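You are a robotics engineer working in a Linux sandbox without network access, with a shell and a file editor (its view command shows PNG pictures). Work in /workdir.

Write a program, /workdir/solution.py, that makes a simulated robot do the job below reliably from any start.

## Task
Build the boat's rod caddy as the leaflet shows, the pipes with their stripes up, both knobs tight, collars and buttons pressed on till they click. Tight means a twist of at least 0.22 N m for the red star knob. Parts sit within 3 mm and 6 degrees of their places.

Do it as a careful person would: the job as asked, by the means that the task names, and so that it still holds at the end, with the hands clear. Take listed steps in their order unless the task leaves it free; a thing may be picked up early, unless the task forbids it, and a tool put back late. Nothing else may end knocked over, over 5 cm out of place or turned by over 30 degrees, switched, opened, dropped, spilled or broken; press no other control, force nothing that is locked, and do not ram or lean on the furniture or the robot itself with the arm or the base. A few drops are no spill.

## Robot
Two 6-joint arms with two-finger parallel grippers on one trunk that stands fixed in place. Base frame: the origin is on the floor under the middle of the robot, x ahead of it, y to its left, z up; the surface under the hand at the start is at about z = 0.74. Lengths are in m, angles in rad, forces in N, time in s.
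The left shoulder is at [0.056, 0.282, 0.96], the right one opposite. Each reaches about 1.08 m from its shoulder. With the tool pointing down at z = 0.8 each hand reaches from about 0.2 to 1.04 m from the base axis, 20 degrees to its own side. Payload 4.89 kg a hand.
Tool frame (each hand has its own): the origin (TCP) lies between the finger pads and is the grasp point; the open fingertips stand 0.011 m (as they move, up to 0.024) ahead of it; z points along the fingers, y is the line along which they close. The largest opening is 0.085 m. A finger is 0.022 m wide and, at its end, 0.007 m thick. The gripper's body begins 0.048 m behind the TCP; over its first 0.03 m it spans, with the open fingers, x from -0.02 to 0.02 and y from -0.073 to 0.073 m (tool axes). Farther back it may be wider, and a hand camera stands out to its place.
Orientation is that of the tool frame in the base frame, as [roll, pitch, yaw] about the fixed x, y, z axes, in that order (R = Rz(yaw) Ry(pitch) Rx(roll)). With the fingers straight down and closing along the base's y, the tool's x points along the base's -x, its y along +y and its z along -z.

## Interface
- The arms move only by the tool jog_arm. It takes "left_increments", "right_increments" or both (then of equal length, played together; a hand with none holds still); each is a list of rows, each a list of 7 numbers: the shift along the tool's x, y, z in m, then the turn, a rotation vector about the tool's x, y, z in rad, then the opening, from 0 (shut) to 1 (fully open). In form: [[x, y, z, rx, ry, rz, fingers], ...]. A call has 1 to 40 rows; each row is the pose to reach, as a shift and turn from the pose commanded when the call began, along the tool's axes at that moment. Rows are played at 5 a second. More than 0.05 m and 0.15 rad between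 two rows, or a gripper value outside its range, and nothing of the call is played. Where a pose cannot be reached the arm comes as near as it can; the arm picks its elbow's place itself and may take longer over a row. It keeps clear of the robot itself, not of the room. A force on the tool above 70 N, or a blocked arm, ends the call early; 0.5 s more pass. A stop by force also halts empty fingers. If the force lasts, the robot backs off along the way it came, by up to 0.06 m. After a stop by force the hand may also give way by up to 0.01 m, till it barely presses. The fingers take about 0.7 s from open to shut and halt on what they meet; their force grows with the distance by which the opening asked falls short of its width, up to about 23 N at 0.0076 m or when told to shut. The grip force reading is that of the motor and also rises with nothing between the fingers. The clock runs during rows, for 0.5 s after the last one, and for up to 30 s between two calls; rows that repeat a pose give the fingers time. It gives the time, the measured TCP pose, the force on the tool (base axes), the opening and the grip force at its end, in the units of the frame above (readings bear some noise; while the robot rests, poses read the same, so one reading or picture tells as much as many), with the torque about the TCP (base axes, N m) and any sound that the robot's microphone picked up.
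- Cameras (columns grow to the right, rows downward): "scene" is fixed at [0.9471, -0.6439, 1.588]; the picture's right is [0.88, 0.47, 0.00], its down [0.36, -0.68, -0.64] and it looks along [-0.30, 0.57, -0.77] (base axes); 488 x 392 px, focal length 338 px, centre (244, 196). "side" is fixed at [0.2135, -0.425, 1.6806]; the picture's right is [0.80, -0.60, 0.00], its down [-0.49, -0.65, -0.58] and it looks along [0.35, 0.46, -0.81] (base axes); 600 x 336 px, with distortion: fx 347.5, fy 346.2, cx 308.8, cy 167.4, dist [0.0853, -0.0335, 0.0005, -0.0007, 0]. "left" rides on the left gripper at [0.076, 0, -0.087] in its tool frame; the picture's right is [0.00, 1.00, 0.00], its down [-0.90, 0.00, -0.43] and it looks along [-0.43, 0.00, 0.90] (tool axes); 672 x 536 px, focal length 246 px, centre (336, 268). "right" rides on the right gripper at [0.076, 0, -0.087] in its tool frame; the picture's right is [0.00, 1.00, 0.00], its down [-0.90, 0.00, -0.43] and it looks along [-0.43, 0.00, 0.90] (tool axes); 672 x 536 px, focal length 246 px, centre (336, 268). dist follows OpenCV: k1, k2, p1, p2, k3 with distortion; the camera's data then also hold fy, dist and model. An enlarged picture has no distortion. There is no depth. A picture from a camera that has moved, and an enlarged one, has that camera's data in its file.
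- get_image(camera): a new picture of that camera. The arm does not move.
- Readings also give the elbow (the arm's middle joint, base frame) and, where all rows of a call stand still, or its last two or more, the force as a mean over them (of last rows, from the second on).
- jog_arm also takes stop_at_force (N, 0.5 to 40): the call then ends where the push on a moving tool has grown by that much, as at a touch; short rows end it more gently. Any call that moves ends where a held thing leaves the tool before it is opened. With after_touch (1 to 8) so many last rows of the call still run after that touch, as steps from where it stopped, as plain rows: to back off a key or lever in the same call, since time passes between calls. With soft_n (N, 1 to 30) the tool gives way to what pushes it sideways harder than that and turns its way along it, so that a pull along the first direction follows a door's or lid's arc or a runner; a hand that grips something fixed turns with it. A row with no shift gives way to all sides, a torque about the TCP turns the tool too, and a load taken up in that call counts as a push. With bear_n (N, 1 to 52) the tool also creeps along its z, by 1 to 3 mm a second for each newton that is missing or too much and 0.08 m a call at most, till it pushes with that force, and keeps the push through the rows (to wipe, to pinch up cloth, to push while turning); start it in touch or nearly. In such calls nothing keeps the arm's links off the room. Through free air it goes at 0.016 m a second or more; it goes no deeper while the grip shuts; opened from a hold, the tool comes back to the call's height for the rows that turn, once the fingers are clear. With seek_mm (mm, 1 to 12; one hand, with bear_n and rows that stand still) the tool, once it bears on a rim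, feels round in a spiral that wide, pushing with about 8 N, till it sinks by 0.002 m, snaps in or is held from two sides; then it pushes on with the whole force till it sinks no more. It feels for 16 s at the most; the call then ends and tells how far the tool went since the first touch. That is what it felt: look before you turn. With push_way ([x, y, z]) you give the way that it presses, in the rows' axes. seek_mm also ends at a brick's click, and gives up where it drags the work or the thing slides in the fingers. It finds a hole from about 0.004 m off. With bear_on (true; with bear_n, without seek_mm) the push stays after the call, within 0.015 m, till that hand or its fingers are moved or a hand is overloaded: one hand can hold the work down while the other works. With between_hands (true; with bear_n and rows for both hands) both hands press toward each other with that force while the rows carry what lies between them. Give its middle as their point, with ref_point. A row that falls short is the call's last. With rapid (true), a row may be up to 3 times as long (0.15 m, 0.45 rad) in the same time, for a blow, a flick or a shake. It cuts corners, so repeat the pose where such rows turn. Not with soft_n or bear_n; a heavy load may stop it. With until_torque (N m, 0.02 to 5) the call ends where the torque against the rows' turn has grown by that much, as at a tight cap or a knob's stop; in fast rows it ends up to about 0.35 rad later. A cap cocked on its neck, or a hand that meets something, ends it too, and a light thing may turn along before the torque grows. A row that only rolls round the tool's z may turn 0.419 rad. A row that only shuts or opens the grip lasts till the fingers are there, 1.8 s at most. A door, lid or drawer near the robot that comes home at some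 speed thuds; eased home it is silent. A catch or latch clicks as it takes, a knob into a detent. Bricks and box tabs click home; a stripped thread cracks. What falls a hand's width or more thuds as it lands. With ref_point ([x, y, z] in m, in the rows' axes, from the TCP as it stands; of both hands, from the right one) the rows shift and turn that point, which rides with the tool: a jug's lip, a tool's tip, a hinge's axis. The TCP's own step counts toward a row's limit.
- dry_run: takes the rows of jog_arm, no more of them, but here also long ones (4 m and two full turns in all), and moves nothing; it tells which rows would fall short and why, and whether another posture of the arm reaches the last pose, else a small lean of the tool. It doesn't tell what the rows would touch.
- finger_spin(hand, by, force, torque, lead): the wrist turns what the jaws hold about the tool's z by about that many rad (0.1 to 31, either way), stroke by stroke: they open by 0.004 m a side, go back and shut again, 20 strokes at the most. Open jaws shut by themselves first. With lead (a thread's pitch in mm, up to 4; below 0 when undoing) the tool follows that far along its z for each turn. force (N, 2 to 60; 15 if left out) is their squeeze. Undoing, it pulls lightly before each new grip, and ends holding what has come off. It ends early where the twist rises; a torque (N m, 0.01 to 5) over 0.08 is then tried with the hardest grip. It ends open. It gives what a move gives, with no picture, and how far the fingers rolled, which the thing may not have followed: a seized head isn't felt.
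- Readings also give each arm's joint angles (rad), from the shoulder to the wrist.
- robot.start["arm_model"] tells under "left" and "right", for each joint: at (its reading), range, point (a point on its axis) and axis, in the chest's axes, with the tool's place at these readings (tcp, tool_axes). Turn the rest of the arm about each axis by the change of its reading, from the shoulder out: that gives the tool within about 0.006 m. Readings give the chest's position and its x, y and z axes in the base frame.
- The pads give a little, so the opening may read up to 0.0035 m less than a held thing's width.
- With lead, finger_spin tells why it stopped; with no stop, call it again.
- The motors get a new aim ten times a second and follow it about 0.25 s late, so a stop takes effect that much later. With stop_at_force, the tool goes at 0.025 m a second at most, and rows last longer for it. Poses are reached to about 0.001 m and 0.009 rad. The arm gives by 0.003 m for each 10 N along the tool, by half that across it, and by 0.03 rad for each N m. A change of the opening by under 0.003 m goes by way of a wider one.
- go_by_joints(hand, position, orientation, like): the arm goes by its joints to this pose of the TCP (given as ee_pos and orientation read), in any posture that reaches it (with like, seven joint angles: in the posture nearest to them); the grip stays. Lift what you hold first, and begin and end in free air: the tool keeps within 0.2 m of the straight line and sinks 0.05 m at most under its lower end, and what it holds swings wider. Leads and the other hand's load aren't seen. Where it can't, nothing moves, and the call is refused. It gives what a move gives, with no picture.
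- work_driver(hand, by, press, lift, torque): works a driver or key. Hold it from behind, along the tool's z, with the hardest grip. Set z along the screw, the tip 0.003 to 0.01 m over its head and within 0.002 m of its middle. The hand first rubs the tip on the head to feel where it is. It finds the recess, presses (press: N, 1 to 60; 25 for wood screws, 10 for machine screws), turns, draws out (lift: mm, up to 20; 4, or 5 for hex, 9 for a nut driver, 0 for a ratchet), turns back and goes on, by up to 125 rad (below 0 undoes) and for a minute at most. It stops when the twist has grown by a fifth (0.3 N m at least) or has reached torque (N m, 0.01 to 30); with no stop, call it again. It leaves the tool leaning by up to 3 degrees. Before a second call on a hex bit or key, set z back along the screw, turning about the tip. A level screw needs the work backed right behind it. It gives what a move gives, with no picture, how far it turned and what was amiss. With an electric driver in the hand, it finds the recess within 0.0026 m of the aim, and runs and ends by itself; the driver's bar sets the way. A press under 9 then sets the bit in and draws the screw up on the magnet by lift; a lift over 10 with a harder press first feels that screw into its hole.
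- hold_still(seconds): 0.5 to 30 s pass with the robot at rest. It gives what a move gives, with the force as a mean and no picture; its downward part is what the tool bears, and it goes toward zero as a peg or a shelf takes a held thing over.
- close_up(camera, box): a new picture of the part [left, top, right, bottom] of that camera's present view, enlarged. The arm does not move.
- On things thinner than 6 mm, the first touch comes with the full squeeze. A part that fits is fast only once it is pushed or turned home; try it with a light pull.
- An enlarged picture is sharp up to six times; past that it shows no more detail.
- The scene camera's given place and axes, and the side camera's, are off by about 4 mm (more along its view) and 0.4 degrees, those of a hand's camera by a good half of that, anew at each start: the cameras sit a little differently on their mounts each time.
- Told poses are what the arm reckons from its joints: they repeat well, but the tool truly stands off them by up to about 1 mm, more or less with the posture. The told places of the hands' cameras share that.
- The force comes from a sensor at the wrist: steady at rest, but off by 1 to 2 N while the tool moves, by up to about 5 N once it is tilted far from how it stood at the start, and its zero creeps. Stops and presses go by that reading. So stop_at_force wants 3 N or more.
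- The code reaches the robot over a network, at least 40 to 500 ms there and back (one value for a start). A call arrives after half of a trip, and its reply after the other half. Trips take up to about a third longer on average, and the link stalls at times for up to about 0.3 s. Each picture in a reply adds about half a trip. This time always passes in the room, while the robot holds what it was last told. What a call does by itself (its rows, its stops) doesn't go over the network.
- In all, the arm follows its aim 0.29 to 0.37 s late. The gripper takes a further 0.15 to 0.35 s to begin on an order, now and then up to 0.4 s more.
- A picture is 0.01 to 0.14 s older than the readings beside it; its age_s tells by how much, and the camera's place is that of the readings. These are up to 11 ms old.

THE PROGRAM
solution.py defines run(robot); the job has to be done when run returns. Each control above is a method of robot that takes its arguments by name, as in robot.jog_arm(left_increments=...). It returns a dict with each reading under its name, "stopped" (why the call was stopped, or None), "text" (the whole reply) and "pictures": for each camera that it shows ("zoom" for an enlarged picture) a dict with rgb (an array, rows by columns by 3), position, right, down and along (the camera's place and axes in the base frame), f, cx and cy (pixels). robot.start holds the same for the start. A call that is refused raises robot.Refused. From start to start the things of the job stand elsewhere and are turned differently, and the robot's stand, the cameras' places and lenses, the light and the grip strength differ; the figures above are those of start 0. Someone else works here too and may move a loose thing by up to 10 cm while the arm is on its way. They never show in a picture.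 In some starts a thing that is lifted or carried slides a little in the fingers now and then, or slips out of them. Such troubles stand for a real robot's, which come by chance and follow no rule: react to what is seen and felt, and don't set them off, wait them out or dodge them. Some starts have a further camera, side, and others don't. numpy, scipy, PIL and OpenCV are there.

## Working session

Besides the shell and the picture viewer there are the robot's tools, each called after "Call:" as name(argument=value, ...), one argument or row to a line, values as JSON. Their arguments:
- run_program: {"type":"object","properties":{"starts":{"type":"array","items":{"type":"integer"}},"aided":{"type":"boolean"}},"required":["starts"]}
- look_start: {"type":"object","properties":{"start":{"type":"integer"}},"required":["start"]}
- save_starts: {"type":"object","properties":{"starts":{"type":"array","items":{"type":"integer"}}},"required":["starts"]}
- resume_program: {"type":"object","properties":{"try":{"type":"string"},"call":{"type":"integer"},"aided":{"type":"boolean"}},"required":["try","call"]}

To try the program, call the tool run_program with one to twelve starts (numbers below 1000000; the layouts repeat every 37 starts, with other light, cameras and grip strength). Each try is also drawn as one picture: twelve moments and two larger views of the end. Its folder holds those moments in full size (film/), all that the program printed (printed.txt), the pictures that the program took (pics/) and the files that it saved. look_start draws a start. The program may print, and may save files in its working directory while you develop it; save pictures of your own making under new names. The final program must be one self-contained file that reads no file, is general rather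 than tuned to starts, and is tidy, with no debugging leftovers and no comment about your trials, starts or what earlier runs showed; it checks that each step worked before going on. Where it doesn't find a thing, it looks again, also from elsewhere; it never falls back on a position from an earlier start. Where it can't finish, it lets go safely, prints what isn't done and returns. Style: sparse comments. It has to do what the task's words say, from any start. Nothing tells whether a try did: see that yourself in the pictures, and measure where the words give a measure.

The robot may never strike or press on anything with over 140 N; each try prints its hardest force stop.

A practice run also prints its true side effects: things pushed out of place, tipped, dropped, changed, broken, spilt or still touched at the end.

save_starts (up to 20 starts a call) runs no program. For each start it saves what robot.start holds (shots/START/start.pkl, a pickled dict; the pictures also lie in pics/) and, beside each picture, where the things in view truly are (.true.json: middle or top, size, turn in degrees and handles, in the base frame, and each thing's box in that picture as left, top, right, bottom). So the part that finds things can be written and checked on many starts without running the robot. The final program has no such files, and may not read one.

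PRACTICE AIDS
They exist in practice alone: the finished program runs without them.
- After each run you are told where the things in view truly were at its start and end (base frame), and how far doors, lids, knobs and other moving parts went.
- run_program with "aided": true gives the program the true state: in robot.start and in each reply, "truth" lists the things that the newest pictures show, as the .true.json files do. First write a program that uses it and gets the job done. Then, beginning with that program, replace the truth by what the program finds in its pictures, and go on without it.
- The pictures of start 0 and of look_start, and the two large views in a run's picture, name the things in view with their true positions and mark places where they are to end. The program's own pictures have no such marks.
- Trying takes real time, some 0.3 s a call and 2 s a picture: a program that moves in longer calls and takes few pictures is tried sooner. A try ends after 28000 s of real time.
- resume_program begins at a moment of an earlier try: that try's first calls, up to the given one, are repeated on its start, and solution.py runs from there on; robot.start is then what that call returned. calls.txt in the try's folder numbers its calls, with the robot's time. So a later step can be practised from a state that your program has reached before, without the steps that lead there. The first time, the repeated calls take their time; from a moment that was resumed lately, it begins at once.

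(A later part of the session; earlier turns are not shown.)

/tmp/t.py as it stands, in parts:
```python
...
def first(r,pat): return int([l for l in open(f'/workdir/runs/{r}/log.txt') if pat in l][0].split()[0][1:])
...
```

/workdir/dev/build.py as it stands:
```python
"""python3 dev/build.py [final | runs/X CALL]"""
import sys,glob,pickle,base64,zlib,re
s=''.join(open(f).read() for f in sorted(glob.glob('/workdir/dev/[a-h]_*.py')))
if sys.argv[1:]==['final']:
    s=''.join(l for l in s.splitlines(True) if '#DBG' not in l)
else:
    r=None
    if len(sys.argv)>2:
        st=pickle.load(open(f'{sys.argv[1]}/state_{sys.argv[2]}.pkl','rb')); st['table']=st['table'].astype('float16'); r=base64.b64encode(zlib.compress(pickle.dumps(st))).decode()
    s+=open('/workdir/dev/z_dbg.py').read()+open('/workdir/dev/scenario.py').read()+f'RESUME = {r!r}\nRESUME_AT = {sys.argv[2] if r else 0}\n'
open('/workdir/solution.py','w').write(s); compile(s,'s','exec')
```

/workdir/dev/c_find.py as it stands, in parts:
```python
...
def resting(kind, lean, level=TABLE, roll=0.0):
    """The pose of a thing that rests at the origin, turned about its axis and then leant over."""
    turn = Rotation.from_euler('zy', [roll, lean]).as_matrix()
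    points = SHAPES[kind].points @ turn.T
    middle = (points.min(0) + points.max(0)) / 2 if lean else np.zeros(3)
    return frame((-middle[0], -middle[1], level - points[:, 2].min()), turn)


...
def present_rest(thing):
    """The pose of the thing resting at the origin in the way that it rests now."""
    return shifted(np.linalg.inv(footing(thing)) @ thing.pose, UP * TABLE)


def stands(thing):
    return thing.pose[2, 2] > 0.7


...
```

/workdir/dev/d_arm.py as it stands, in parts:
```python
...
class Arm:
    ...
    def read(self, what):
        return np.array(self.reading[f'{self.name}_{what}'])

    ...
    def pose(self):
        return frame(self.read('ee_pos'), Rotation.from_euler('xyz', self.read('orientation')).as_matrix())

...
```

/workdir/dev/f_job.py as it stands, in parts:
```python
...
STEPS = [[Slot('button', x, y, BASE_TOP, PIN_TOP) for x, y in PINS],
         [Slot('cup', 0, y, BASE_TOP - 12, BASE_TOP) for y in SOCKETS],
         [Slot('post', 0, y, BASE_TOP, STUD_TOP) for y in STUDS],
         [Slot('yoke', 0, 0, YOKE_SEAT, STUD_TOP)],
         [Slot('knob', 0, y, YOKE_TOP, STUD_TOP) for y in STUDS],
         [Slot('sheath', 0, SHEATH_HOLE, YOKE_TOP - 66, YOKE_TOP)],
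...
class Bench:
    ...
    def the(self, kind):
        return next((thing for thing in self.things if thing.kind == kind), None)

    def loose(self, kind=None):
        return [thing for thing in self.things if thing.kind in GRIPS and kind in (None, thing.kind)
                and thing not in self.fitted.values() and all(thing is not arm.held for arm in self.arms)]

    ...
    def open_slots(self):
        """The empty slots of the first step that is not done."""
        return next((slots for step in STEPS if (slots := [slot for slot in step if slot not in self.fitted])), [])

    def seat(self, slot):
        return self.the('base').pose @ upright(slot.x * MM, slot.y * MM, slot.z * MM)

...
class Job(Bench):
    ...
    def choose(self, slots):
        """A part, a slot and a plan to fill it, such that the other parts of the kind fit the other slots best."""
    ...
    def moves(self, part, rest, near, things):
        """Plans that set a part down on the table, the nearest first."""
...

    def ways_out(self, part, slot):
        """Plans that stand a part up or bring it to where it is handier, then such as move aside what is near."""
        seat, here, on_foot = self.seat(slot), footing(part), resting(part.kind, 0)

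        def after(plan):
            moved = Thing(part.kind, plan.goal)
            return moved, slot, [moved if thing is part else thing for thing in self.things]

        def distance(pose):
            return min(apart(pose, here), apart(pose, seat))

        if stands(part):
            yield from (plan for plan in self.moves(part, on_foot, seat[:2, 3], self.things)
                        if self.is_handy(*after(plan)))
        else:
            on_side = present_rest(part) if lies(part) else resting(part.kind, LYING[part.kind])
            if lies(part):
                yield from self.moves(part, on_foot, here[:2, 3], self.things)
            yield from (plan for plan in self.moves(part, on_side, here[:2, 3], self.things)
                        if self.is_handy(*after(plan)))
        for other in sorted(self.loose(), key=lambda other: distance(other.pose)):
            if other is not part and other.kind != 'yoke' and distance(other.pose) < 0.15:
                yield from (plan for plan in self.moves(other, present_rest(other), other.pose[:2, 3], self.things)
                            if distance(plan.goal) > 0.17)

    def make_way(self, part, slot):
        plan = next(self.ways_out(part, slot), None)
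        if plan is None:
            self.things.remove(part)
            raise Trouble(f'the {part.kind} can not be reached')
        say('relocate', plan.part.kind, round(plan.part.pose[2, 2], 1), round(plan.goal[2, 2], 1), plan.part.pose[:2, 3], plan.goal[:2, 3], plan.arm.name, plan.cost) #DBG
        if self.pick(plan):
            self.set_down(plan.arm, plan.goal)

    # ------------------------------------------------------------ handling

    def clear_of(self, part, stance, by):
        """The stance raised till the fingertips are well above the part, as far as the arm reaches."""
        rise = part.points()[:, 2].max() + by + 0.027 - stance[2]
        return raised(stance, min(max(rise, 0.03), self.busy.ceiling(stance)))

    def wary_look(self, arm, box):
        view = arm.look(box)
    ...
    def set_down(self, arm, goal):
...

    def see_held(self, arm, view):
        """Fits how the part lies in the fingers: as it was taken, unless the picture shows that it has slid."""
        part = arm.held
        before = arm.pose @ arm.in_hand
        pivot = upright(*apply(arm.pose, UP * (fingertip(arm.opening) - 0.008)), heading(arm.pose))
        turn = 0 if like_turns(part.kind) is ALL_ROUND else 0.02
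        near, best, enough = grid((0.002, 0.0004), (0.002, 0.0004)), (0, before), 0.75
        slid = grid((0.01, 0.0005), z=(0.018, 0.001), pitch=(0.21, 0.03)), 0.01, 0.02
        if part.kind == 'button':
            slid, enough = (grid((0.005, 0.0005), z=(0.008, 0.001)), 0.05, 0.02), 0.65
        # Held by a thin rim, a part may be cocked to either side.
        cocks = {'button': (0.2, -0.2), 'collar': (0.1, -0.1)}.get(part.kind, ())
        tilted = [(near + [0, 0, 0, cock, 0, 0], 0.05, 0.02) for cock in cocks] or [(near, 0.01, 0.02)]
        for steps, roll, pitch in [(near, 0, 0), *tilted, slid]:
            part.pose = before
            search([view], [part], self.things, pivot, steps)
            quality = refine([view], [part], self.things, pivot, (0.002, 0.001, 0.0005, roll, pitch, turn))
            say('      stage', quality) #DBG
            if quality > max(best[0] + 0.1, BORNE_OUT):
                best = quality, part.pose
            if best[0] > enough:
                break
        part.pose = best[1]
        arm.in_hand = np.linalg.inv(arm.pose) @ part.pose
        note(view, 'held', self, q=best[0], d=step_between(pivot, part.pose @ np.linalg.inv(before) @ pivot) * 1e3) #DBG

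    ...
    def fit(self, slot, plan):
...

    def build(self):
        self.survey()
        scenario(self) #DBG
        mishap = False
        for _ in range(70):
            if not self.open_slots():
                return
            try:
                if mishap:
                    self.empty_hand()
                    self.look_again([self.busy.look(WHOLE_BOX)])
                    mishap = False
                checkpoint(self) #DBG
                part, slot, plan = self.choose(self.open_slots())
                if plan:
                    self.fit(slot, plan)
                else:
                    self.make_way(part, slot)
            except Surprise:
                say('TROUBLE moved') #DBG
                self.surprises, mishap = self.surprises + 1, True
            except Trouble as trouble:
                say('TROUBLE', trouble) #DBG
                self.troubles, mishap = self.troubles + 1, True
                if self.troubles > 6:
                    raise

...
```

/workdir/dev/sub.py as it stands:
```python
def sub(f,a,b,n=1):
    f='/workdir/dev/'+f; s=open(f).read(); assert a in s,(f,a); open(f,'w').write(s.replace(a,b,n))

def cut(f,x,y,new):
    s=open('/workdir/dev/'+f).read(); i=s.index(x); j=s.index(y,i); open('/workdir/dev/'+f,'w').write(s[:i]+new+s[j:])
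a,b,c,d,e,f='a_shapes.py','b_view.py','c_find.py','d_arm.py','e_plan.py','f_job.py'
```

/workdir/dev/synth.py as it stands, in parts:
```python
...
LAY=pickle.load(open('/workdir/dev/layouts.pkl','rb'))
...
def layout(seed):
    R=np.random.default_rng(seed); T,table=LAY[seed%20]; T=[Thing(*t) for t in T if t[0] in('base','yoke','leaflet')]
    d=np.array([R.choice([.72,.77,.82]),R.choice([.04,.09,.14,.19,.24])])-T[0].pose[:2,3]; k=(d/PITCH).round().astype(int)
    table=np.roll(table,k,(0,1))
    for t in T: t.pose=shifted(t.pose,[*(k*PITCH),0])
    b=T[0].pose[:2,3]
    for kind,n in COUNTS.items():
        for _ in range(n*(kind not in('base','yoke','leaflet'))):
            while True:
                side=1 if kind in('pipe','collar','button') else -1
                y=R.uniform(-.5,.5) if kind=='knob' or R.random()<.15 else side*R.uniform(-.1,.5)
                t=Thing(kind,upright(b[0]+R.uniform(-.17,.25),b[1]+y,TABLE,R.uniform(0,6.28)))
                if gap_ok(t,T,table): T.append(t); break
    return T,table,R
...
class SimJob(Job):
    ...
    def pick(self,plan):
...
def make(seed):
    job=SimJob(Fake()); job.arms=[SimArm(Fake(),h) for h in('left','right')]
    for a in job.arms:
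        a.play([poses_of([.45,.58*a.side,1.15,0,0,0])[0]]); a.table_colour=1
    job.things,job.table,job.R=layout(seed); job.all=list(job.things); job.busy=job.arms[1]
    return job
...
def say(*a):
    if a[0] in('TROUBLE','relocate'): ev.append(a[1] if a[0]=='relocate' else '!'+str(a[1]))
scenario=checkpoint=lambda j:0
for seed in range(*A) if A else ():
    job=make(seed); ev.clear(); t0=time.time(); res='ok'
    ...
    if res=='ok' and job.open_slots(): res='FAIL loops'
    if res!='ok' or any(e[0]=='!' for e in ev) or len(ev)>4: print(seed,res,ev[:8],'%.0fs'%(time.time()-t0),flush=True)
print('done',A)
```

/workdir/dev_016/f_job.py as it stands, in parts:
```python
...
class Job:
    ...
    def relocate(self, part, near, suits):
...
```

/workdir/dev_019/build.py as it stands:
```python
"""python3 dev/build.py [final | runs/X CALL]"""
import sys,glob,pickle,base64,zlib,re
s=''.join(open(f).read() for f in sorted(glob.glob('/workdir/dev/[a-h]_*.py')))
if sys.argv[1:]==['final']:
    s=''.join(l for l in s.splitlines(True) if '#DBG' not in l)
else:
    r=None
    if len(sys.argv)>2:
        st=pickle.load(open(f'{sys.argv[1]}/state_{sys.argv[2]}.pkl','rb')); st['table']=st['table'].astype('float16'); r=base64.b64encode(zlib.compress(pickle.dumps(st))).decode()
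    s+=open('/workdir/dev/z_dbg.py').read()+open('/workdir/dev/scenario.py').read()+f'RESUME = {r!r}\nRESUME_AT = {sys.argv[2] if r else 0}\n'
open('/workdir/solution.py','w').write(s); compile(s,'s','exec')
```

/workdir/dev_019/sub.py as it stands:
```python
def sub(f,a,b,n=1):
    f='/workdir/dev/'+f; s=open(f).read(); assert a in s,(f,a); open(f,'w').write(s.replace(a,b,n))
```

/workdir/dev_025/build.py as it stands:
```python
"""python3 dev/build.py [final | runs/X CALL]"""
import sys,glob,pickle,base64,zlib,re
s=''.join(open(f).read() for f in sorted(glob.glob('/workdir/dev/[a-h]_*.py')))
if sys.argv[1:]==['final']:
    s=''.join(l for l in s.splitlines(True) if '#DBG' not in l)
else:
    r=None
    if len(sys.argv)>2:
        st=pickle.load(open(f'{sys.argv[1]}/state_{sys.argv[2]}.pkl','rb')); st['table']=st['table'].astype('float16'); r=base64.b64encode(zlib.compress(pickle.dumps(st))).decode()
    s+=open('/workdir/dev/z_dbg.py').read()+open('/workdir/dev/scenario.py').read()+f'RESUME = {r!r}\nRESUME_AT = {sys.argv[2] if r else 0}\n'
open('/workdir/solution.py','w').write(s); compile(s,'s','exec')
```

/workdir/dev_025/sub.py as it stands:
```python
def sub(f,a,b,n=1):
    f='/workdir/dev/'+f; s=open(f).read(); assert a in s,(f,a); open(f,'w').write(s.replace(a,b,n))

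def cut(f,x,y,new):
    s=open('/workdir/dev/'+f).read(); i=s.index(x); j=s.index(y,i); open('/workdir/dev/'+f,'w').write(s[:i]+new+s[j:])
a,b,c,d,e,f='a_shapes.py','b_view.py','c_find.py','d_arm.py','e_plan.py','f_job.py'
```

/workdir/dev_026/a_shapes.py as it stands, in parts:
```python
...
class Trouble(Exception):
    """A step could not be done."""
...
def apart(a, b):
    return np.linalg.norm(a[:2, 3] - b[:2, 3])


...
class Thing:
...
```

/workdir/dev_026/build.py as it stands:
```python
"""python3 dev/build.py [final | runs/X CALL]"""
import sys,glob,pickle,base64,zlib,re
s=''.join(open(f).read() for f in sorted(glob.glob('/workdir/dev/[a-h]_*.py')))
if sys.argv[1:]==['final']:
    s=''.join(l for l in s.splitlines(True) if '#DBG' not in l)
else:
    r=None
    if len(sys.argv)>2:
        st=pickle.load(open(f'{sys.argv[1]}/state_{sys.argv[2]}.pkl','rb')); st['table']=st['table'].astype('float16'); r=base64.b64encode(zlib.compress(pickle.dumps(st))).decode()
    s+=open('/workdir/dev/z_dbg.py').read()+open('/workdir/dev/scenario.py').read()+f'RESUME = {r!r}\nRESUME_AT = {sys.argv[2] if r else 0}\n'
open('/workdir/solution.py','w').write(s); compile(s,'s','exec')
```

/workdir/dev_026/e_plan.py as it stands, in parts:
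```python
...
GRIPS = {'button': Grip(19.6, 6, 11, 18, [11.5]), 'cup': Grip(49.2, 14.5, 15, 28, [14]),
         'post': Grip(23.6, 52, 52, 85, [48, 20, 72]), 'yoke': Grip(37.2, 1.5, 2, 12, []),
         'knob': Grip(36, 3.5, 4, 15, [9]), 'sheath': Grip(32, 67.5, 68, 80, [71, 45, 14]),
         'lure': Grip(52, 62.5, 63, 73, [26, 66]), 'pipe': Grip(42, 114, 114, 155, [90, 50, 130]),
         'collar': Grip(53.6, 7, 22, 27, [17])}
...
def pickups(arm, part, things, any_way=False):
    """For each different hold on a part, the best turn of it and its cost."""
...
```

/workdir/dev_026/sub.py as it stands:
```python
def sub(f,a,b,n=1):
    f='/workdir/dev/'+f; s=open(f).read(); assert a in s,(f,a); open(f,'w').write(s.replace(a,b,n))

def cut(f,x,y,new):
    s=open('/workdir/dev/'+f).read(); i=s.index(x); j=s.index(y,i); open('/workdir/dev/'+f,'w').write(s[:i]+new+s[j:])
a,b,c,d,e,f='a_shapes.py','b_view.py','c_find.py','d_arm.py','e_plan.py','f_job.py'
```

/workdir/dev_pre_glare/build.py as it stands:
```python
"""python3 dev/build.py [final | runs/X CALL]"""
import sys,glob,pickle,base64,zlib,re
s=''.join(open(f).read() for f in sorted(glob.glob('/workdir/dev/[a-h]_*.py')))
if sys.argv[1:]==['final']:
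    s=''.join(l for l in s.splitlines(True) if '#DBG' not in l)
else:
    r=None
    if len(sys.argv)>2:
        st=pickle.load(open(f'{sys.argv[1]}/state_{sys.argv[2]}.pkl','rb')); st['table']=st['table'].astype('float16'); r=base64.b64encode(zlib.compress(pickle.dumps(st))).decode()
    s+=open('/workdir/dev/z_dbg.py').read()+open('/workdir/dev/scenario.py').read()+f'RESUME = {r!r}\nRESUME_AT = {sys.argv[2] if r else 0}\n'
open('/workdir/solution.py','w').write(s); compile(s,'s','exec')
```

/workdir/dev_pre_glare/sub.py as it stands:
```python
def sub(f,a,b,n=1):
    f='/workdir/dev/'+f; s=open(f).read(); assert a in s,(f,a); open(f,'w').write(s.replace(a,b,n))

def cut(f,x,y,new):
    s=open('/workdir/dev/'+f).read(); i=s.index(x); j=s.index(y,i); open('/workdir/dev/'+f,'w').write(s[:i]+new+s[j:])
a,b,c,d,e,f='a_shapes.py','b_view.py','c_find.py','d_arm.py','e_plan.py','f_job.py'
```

```bash
sleep 200; cat /tmp/s0.txt /tmp/s1.txt
```

```text
68 FAIL the collar can not be reached base [0.77 0.14] [[0.964, 0.057]] ['knob', 'knob', '!the collar can not be reached', '!the collar can not be reached', '!the collar can not be reached', '!the collar can not be reached', '!the collar can not be reached', '!the collar can not be reached'] 19s
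78 FAIL the collar can not be reached base [0.82 0.14] [[1.017, 0.239]] ['knob', 'pipe', '!the collar can not be reached', '!the collar can not be reached', '!the collar can not be reached', '!the collar can not be reached', '!the collar can not be reached', '!the collar can not be reached'] 17s
82 FAIL the knob can not be reached base [0.82 0.24] [[0.989, -0.06]] ['knob', 'lure', 'pipe', '!the knob can not be reached', '!the knob can not be reached', '!the knob can not be reached', '!the knob can not be reached', '!the knob can not be reached'] 21s
100 ok ['button', 'post', 'knob', 'knob', 'lure', 'lure'] 31s
110 ok ['post', 'button', 'pipe', 'knob', 'knob'] 49s
122 FAIL the cup can not be reached base [0.82 0.24] [[1.071, -0.021]] ['cup', 'post', '!the cup can not be reached', '!the cup can not be reached', '!the cup can not be reached', '!the cup can not be reached', '!the cup can not be reached', '!the cup can not be reached'] 11s
128 FAIL the collar can not be reached base [0.82 0.19] [[1.009, 0.126]] ['cup', 'lure', '!the collar can not be reached', '!the collar can not be reached', '!the collar can not be reached', '!the collar can not be reached', '!the collar can not be reached', '!the collar can not be reached'] 15s
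134 FAIL the collar can not be reached base [0.82 0.24] [[1.022, 0.239]] ['knob', '!the collar can not be reached', '!the collar can not be reached', '!the collar can not be reached', '!the collar can not be reached', '!the collar can not be reached', '!the collar can not be reached', '!the collar can not be reached'] 23s
146 FAIL the collar can not be reached base [0.82 0.24] [[1.059, 0.002]] ['cup', 'knob', '!the collar can not be reached', '!the collar can not be reached', '!the collar can not be reached', '!the collar can not be reached', '!the collar can not be reached', '!the collar can not be reached'] 30s
158 FAIL the collar can not be reached base [0.77 0.24] [[0.97, 0.15]] ['knob', '!the collar can not be reached', '!the collar can not be reached', '!the collar can not be reached', '!the collar can not be reached', '!the collar can not be reached', '!the collar can not be reached', '!the collar can not be reached'] 16s
166 FAIL the post can not be reached base [0.82 0.19] [[1.068, -0.019]] ['pipe', 'pipe', '!the post can not be reached', '!the post can not be reached', '!the post can not be reached', '!the post can not be reached', '!the post can not be reached', '!the post can not be reached'] 12s
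194 FAIL the knob can not be reached base [0.82 0.24] [[1.047, -0.013]] ['knob', '!the knob can not be reached', '!the knob can not be reached', '!the knob can not be reached', '!the knob can not be reached', '!the knob can not be reached', '!the knob can not be reached', '!the knob can not be reached'] 12s
208 FAIL the knob can not be reached base [0.82 0.24] [[1.045, 0.007]] ['knob', '!the knob can not be reached', '!the knob can not be reached', '!the knob can not be reached', '!the knob can not be reached', '!the knob can not be reached', '!the knob can not be reached', '!the knob can not be reached'] 5s
216 FAIL the knob can not be reached base [0.82 0.24] [[1.067, -0.005], [1.005, -0.255]] ['cup', 'collar', 'collar', '!the knob can not be reached', '!the knob can not be reached', '!the knob can not be reached', '!the knob can not be reached', '!the knob can not be reached'] 8s
220 FAIL the knob can not be reached base [0.82 0.24] [[1.06, 0.049]] ['pipe', 'post', '!the knob can not be reached', '!the knob can not be reached', '!the knob can not be reached', '!the knob can not be reached', '!the knob can not be reached', '!the knob can not be reached'] 8s
done [40, 240, 2]
73 FAIL the cup can not be reached base [0.82 0.14] [[1.063, -0.011]] ['knob', '!the cup can not be reached', '!the cup can not be reached', '!the cup can not be reached', '!the cup can not be reached', '!the cup can not be reached', '!the cup can not be reached', '!the cup can not be reached'] 7s
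93 FAIL the knob can not be reached base [0.82 0.24] [[1.036, 0.064]] ['button', 'knob', '!the knob can not be reached', '!the knob can not be reached', '!the knob can not be reached', '!the knob can not be reached', '!the knob can not be reached', '!the knob can not be reached'] 13s
125 FAIL the knob can not be reached base [0.77 0.24] [[1.011, -0.004]] ['sheath', 'pipe', '!the knob can not be reached', '!the knob can not be reached', '!the knob can not be reached', '!the knob can not be reached', '!the knob can not be reached', '!the knob can not be reached'] 13s
153 ok ['pipe', 'button', 'cup', 'post', 'knob', 'sheath'] 28s
193 FAIL the collar can not be reached base [0.77 0.14] [[0.979, 0.07]] ['post', 'knob', '!the collar can not be reached', '!the collar can not be reached', '!the collar can not be reached', '!the collar can not be reached', '!the collar can not be reached', '!the collar can not be reached'] 25s
237 FAIL the sheath can not be reached base [0.82 0.14] [[1.057, -0.093]] ['pipe', '!the sheath can not be reached', '!the sheath can not be reached', '!the sheath can not be reached', '!the sheath can not be reached', '!the sheath can not be reached', '!the sheath can not be reached', '!the sheath can not be reached'] 7s
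done [41, 240, 2]
```

```bash
cd /workdir && cat > /tmp/a.py <<'E'
import sys; sys.argv=sys.argv[:1]
exec(open('/workdir/dev/synth.py').read())
sh=np.array([[.056,.282],[.056,-.282]])
print('real',np.sort([np.linalg.norm(t[1][:2,3]-sh,axis=1).min() for T,_ in LAY.values() for t in T if t[0]!='leaflet'])[-8:])
def run1(seed):
    job=make(seed); init={id(t):t.pose.copy() for t in job.things}
    orig=job.make_way
    def mw(part,slot):
        if next(job.ways_out(part,slot),None) is None: raise KeyError(part,slot)
        orig(part,slot)
    job.make_way=mw
    try: job.build()
    except KeyError as e:
        part,slot=e.args; moved=apart(init[id(part)],part.pose)
        bare=[job.the('base'),job.the('leaflet'),part]
        n=lambda T,aw=False:[len(pickups(a,part,T,aw)) for a in job.arms]
        print(seed,part.kind,part.pose[:2,3],'moved %.2f'%moved,'d %.3f'%np.linalg.norm(part.pose[:2,3]-sh,axis=1).min(),'now',n(job.things),n(job.things,True),'bare',n(bare,True),'mv',any(job.moves(part,resting(part.kind,0),job.seat(slot)[:2,3],bare)),'alone',n([part],True),flush=True)
import os
for s in [68,78,82,122,128,134,146,158,166,194,208,216,220,73,93,125,193,237][int(os.environ['K'])::2]: run1(s)
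E
export OMP_NUM_THREADS=1 OPENBLAS_NUM_THREADS=1; (K=0 python3 /tmp/a.py & K=1 python3 /tmp/a.py; wait)
```

```text
done []
real [0.96 0.96 0.97 0.98 0.98 0.98 0.99 1.02]
78 collar [1.02 0.24] moved 0.00 d 0.962 now [0, 0] [0, 0] bare [9, 0] mv True alone [9, 0]
done []
real [0.96 0.96 0.97 0.98 0.98 0.98 0.99 1.02]
68 collar [0.96 0.06] moved 0.00 d 0.936 now [0, 0] [0, 0] bare [9, 2] mv True alone [9, 6]
122 cup [ 1.07 -0.02] moved 0.05 d 1.048 now [0, 0] [0, 0] bare [0, 0] mv False alone [0, 0]
82 knob [ 0.99 -0.06] moved 0.00 d 0.959 now [0, 0] [0, 0] bare [0, 49] mv True alone [18, 49]
134 collar [1.02 0.24] moved 0.00 d 0.967 now [0, 0] [0, 0] bare [9, 0] mv True alone [9, 0]
128 collar [1.01 0.13] moved 0.00 d 0.966 now [0, 0] [0, 0] bare [7, 0] mv True alone [8, 0]
158 collar [0.97 0.15] moved 0.00 d 0.924 now [0, 0] [0, 0] bare [10, 0] mv True alone [10, 0]
194 knob [ 1.05 -0.01] moved 0.00 d 1.027 now [0, 0] [0, 0] bare [0, 3] mv True alone [0, 3]
146 collar [1.06 0.  ] moved 0.00 d 1.042 now [0, 0] [0, 0] bare [0, 0] mv False alone [0, 0]
216 knob [ 1.07 -0.01] moved 0.00 d 1.048 now [0, 0] [0, 0] bare [0, 0] mv False alone [0, 0]
166 post [ 1.07 -0.02] moved 0.00 d 1.045 now [0, 0] [0, 0] bare [0, 1] mv True alone [0, 1]
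73 cup [ 1.06 -0.01] moved 0.00 d 1.043 now [0, 0] [0, 0] bare [0, 0] mv False alone [0, 1]
208 knob [1.05 0.01] moved 0.00 d 1.027 now [0, 0] [0, 0] bare [4, 2] mv True alone [4, 2]
125 knob [ 1.01 -0.  ] moved 0.00 d 0.995 now [0, 0] [0, 0] bare [12, 24] mv True alone [26, 30]
237 sheath [ 1.06 -0.09] moved 0.00 d 1.018 now [0, 0] [0, 0] bare [0, 12] mv True alone [0, 12]
220 knob [1.06 0.05] moved 0.00 d 1.031 now [0, 0] [0, 0] bare [4, 0] mv True alone [4, 0]
93 knob [1.04 0.06] moved 0.00 d 1.004 now [0, 0] [0, 0] bare [14, 0] mv True alone [21, 0]
193 collar [0.98 0.07] moved 0.00 d 0.947 now [0, 0] [0, 0] bare [9, 0] mv True alone [10, 4]
```

```bash
cd /workdir && cat > /tmp/e.py <<'E'
exec(open('/workdir/dev/sub.py').read())
cut(f,"    def make_way(self, part, slot):","    # ------------------------------------------------------------ handling",'''    def early_moves(self):
        """Plans that bring forward a part of a later step, which the growing caddy would shut off."""
        caddy = [thing for thing in self.things if thing.kind not in GRIPS]

        def shut_off(part):
            return sum(len(pickups(arm, part, caddy)) for arm in self.arms) < 3

        for step in STEPS:
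            kind, near = step[0].kind, self.seat(step[0])[:2, 3]
            caddy += [Thing(kind, self.seat(slot)) for slot in step]
            if kind not in ('yoke', self.open_slots()[0].kind):
                for part in filter(shut_off, filter(stands, self.loose(kind))):
                    yield from (plan for plan in self.moves(part, resting(kind, 0), near, self.things)
                                if not shut_off(Thing(kind, plan.goal)))

''')
sub(f,"    def see_held(self, arm, view):",'''    def relocate(self, plan):
        say('relocate', plan.part.kind, round(plan.part.pose[2, 2], 1), round(plan.goal[2, 2], 1), plan.part.pose[:2, 3], plan.goal[:2, 3], plan.arm.name, plan.cost) #DBG
        if self.pick(plan):
            self.set_down(plan.arm, plan.goal)

    def see_held(self, arm, view):''')
cut(f,"                part, slot, plan = self.choose(self.open_slots())","            except Surprise:","""                self.advance()
""")
sub(f,"    def build(self):",'''    def advance(self):
        """Fits the next part, or makes a move that is needed first."""
        if not self.troubles and (plan := next(self.early_moves(), None)):
            return self.relocate(plan)
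        part, slot, plan = self.choose(self.open_slots())
        if plan:
            return self.fit(slot, plan)
        if plan := next(self.ways_out(part, slot), None):
            return self.relocate(plan)
        self.things.remove(part)
        raise Trouble(f'the {part.kind} can not be reached')

    def build(self):''')
sub('synth.py',"    R=np.random.default_rng(seed); T,table=LAY[seed%20];","    if seed<0: return [Thing(*t) for t in LAY[-seed-1][0]],LAY[-seed-1][1],np.random.default_rng(-seed)\n    R=np.random.default_rng(seed); T,table=LAY[seed%20];")
sub('synth.py',"for seed in range(*A) if A else ():","for seed in range(*A) if len(A)==3 else A:")
sub('synth.py',"or len(ev)>4:","or len(ev)>4 or seed<0:")
sub('synth.py',"ev[:8]","list(dict.fromkeys(e for e in ev if e[0]=='!')),[e for e in ev if e[0]!='!']")
E
python3 /tmp/e.py; export OMP_NUM_THREADS=1 OPENBLAS_NUM_THREADS=1; ( (python3 dev/synth.py 68 78 82 128 134 158 166; python3 dev/synth.py -20 0 2) & (python3 dev/synth.py 194 208 220 93 125 193 237; python3 dev/synth.py -19 0 2); wait)
```

```text
194 FAIL the knob can not be reached base [0.82 0.24] [[1.047, -0.013]] ['!the knob can not be reached'] ['knob'] 13s
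82 FAIL the knob can not be reached base [0.82 0.24] [[0.989, -0.06]] ['!the knob can not be reached'] ['knob', 'lure', 'pipe'] 21s
93 FAIL the knob can not be reached base [0.82 0.24] [[1.036, 0.064]] ['!the knob can not be reached'] ['button', 'knob'] 19s
125 FAIL the knob can not be reached base [0.77 0.24] [[1.011, -0.004]] ['!the knob can not be reached'] ['sheath', 'pipe'] 17s
237 FAIL the sheath can not be reached base [0.82 0.14] [[1.057, -0.093]] ['!the sheath can not be reached'] ['pipe'] 12s
done [194, 208, 220, 93, 125, 193, 237]
166 FAIL the post can not be reached base [0.82 0.19] [[1.068, -0.019]] ['!the post can not be reached'] ['pipe', 'pipe'] 17s
done [68, 78, 82, 128, 134, 158, 166]
-19 ok [] ['knob'] 22s
-20 ok [] [] 17s
-17 ok [] [] 18s
-18 ok [] [] 19s
-15 ok [] [] 21s
-16 ok [] [] 20s
-13 ok [] [] 22s
-14 ok [] [] 21s
-11 ok [] [] 19s
-12 ok [] ['post'] 18s
-9 ok [] [] 17s
-10 ok [] [] 19s
-7 ok [] ['cup', 'knob'] 20s
-8 ok [] [] 22s
-5 ok [] [] 22s
-6 ok [] ['knob', 'knob'] 26s
-3 ok [] [] 24s
-4 ok [] [] 22s
-1 ok [] [] 23s
done [-19, 0, 2]
-2 ok [] [] 27s
done [-20, 0, 2]
```

```bash
cd /workdir && cat > /tmp/a.py <<'E'
import sys; sys.argv=sys.argv[:1]
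exec(open('/workdir/dev/synth.py').read())
def run1(seed):
    job=make(seed); orig=job.ways_out
    def wo(part,slot):
        p=next(orig(part,slot),None)
        if p is None: raise KeyError(part,slot)
        yield p
    job.ways_out=wo
    try: job.build()
    except KeyError as e:
        part,slot=e.args
        n=lambda T,aw=True:[len(pickups(a,part,T,aw)) for a in job.arms]
        fixed=[t for t in job.things if t not in job.loose()]
        print(seed,part.kind,part.pose[:2,3],'now',n(job.things),'fixed',n(fixed),n(fixed,False),'mv',any(job.moves(part,resting(part.kind,0),job.seat(slot)[:2,3],fixed)))
        for t in job.loose():
            if t is not part and n(fixed+[t])!=n(fixed): print('    ',t.kind,t.pose[:2,3],'%.2f'%apart(t.pose,part.pose),n(fixed+[t]),'movable',any(job.moves(t,present_rest(t),t.pose[:2,3],job.things)))
import os
for s in [194,82,93,125,237,166][int(os.environ['K'])::2]: run1(s)
E
export OMP_NUM_THREADS=1 OPENBLAS_NUM_THREADS=1; (K=0 python3 /tmp/a.py >/tmp/s0.txt & K=1 python3 /tmp/a.py > /tmp/s1.txt; wait); cat /tmp/s0.txt /tmp/s1.txt
```

```text
done []
194 knob [ 1.05 -0.01] now [0, 0] fixed [0, 3] [0, 1] mv True
     sheath [ 0.73 -0.18] 0.36 [0, 1] movable True
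     lure [ 0.84 -0.15] 0.25 [0, 0] movable True
93 knob [1.04 0.06] now [0, 0] fixed [0, 0] [0, 0] mv False
237 sheath [ 1.06 -0.09] now [0, 0] fixed [0, 12] [0, 4] mv True
     pipe [ 0.78 -0.17] 0.29 [0, 0] movable True
     pipe [ 0.75 -0.32] 0.38 [0, 6] movable True
done []
82 knob [ 0.99 -0.06] now [0, 0] fixed [0, 49] [0, 17] mv True
     pipe [ 0.86 -0.16] 0.16 [0, 0] movable True
     lure [ 0.78 -0.08] 0.21 [0, 37] movable True
125 knob [ 1.01 -0.  ] now [0, 0] fixed [0, 16] [0, 6] mv True
     pipe [ 0.79 -0.23] 0.32 [0, 0] movable True
166 post [ 1.07 -0.02] now [0, 0] fixed [0, 1] [0, 0] mv True
     sheath [ 0.92 -0.1 ] 0.16 [0, 0] movable True
```

```bash
cd /workdir && cat > /tmp/e.py <<'E'
exec(open('/workdir/dev/sub.py').read())
cut(f,"""        def distance(pose):
            return min(apart(pose, here)""","        if stands(part):\n            yield from (plan for plan in self.moves(part, on_foot, seat","")
cut(f,"        for other in sorted(self.loose(), key=lambda other: distance(other.pose)):","    def early_moves","""        yield from self.clearings(part, [here, seat])

""")
sub(f,"    def ways_out(self, part, slot):",'''    def clearings(self, part, spots=()):
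        """Plans that move aside what keeps the hands from a part, or what stands near one of the spots."""
        loose = [other for other in self.loose() if other is not part and other.kind != 'yoke']
        fixed = [thing for thing in self.things if thing not in loose]

        def choices(*others):
            return sum(len(pickups(arm, part, fixed + list(others), any_way=True)) for arm in self.arms)

        def hinders(other, within):
            return any(apart(other.pose, spot) < within for spot in spots) or choices(other) < most / 2

        most = choices()
        for other in sorted(loose, key=lambda other: (choices(other), apart(other.pose, part.pose))):
            if hinders(other, 0.15):
                yield from (plan for plan in self.moves(other, present_rest(other), other.pose[:2, 3], self.things)
                            if not hinders(Thing(other.kind, plan.goal), 0.17))

    def ways_out(self, part, slot):''')
sub(f,"then such as move aside what is near.","then such as make room for it.")
sub(f,"""                                if not shut_off(Thing(kind, plan.goal)))
""","""                                if not shut_off(Thing(kind, plan.goal)))
                    yield from self.clearings(part)
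""")
E
python3 /tmp/e.py; export OMP_NUM_THREADS=1 OPENBLAS_NUM_THREADS=1; ( (python3 dev/synth.py 194 82 93 -7) & (python3 dev/synth.py 125 237 166 -6 -12); wait)
```

```text
-6 ok [] ['knob', 'knob'] 25s
-12 ok [] ['post'] 21s
done [125, 237, 166, -6, -12]
-7 ok [] ['cup', 'knob'] 31s
done [194, 82, 93, -7]
```

```bash
cd /workdir && python3 dev/build.py final && awk 'length>120 {print FILENAME": "FNR": "length}' solution.py; python3 dev/build.py && rm -rf dev_028 && cp -r dev dev_028; export OMP_NUM_THREADS=1 OPENBLAS_NUM_THREADS=1; nohup nice python3 dev/synth.py 240 380 1 > /tmp/s0.txt 2>&1 &
```

```text
(no output)
```

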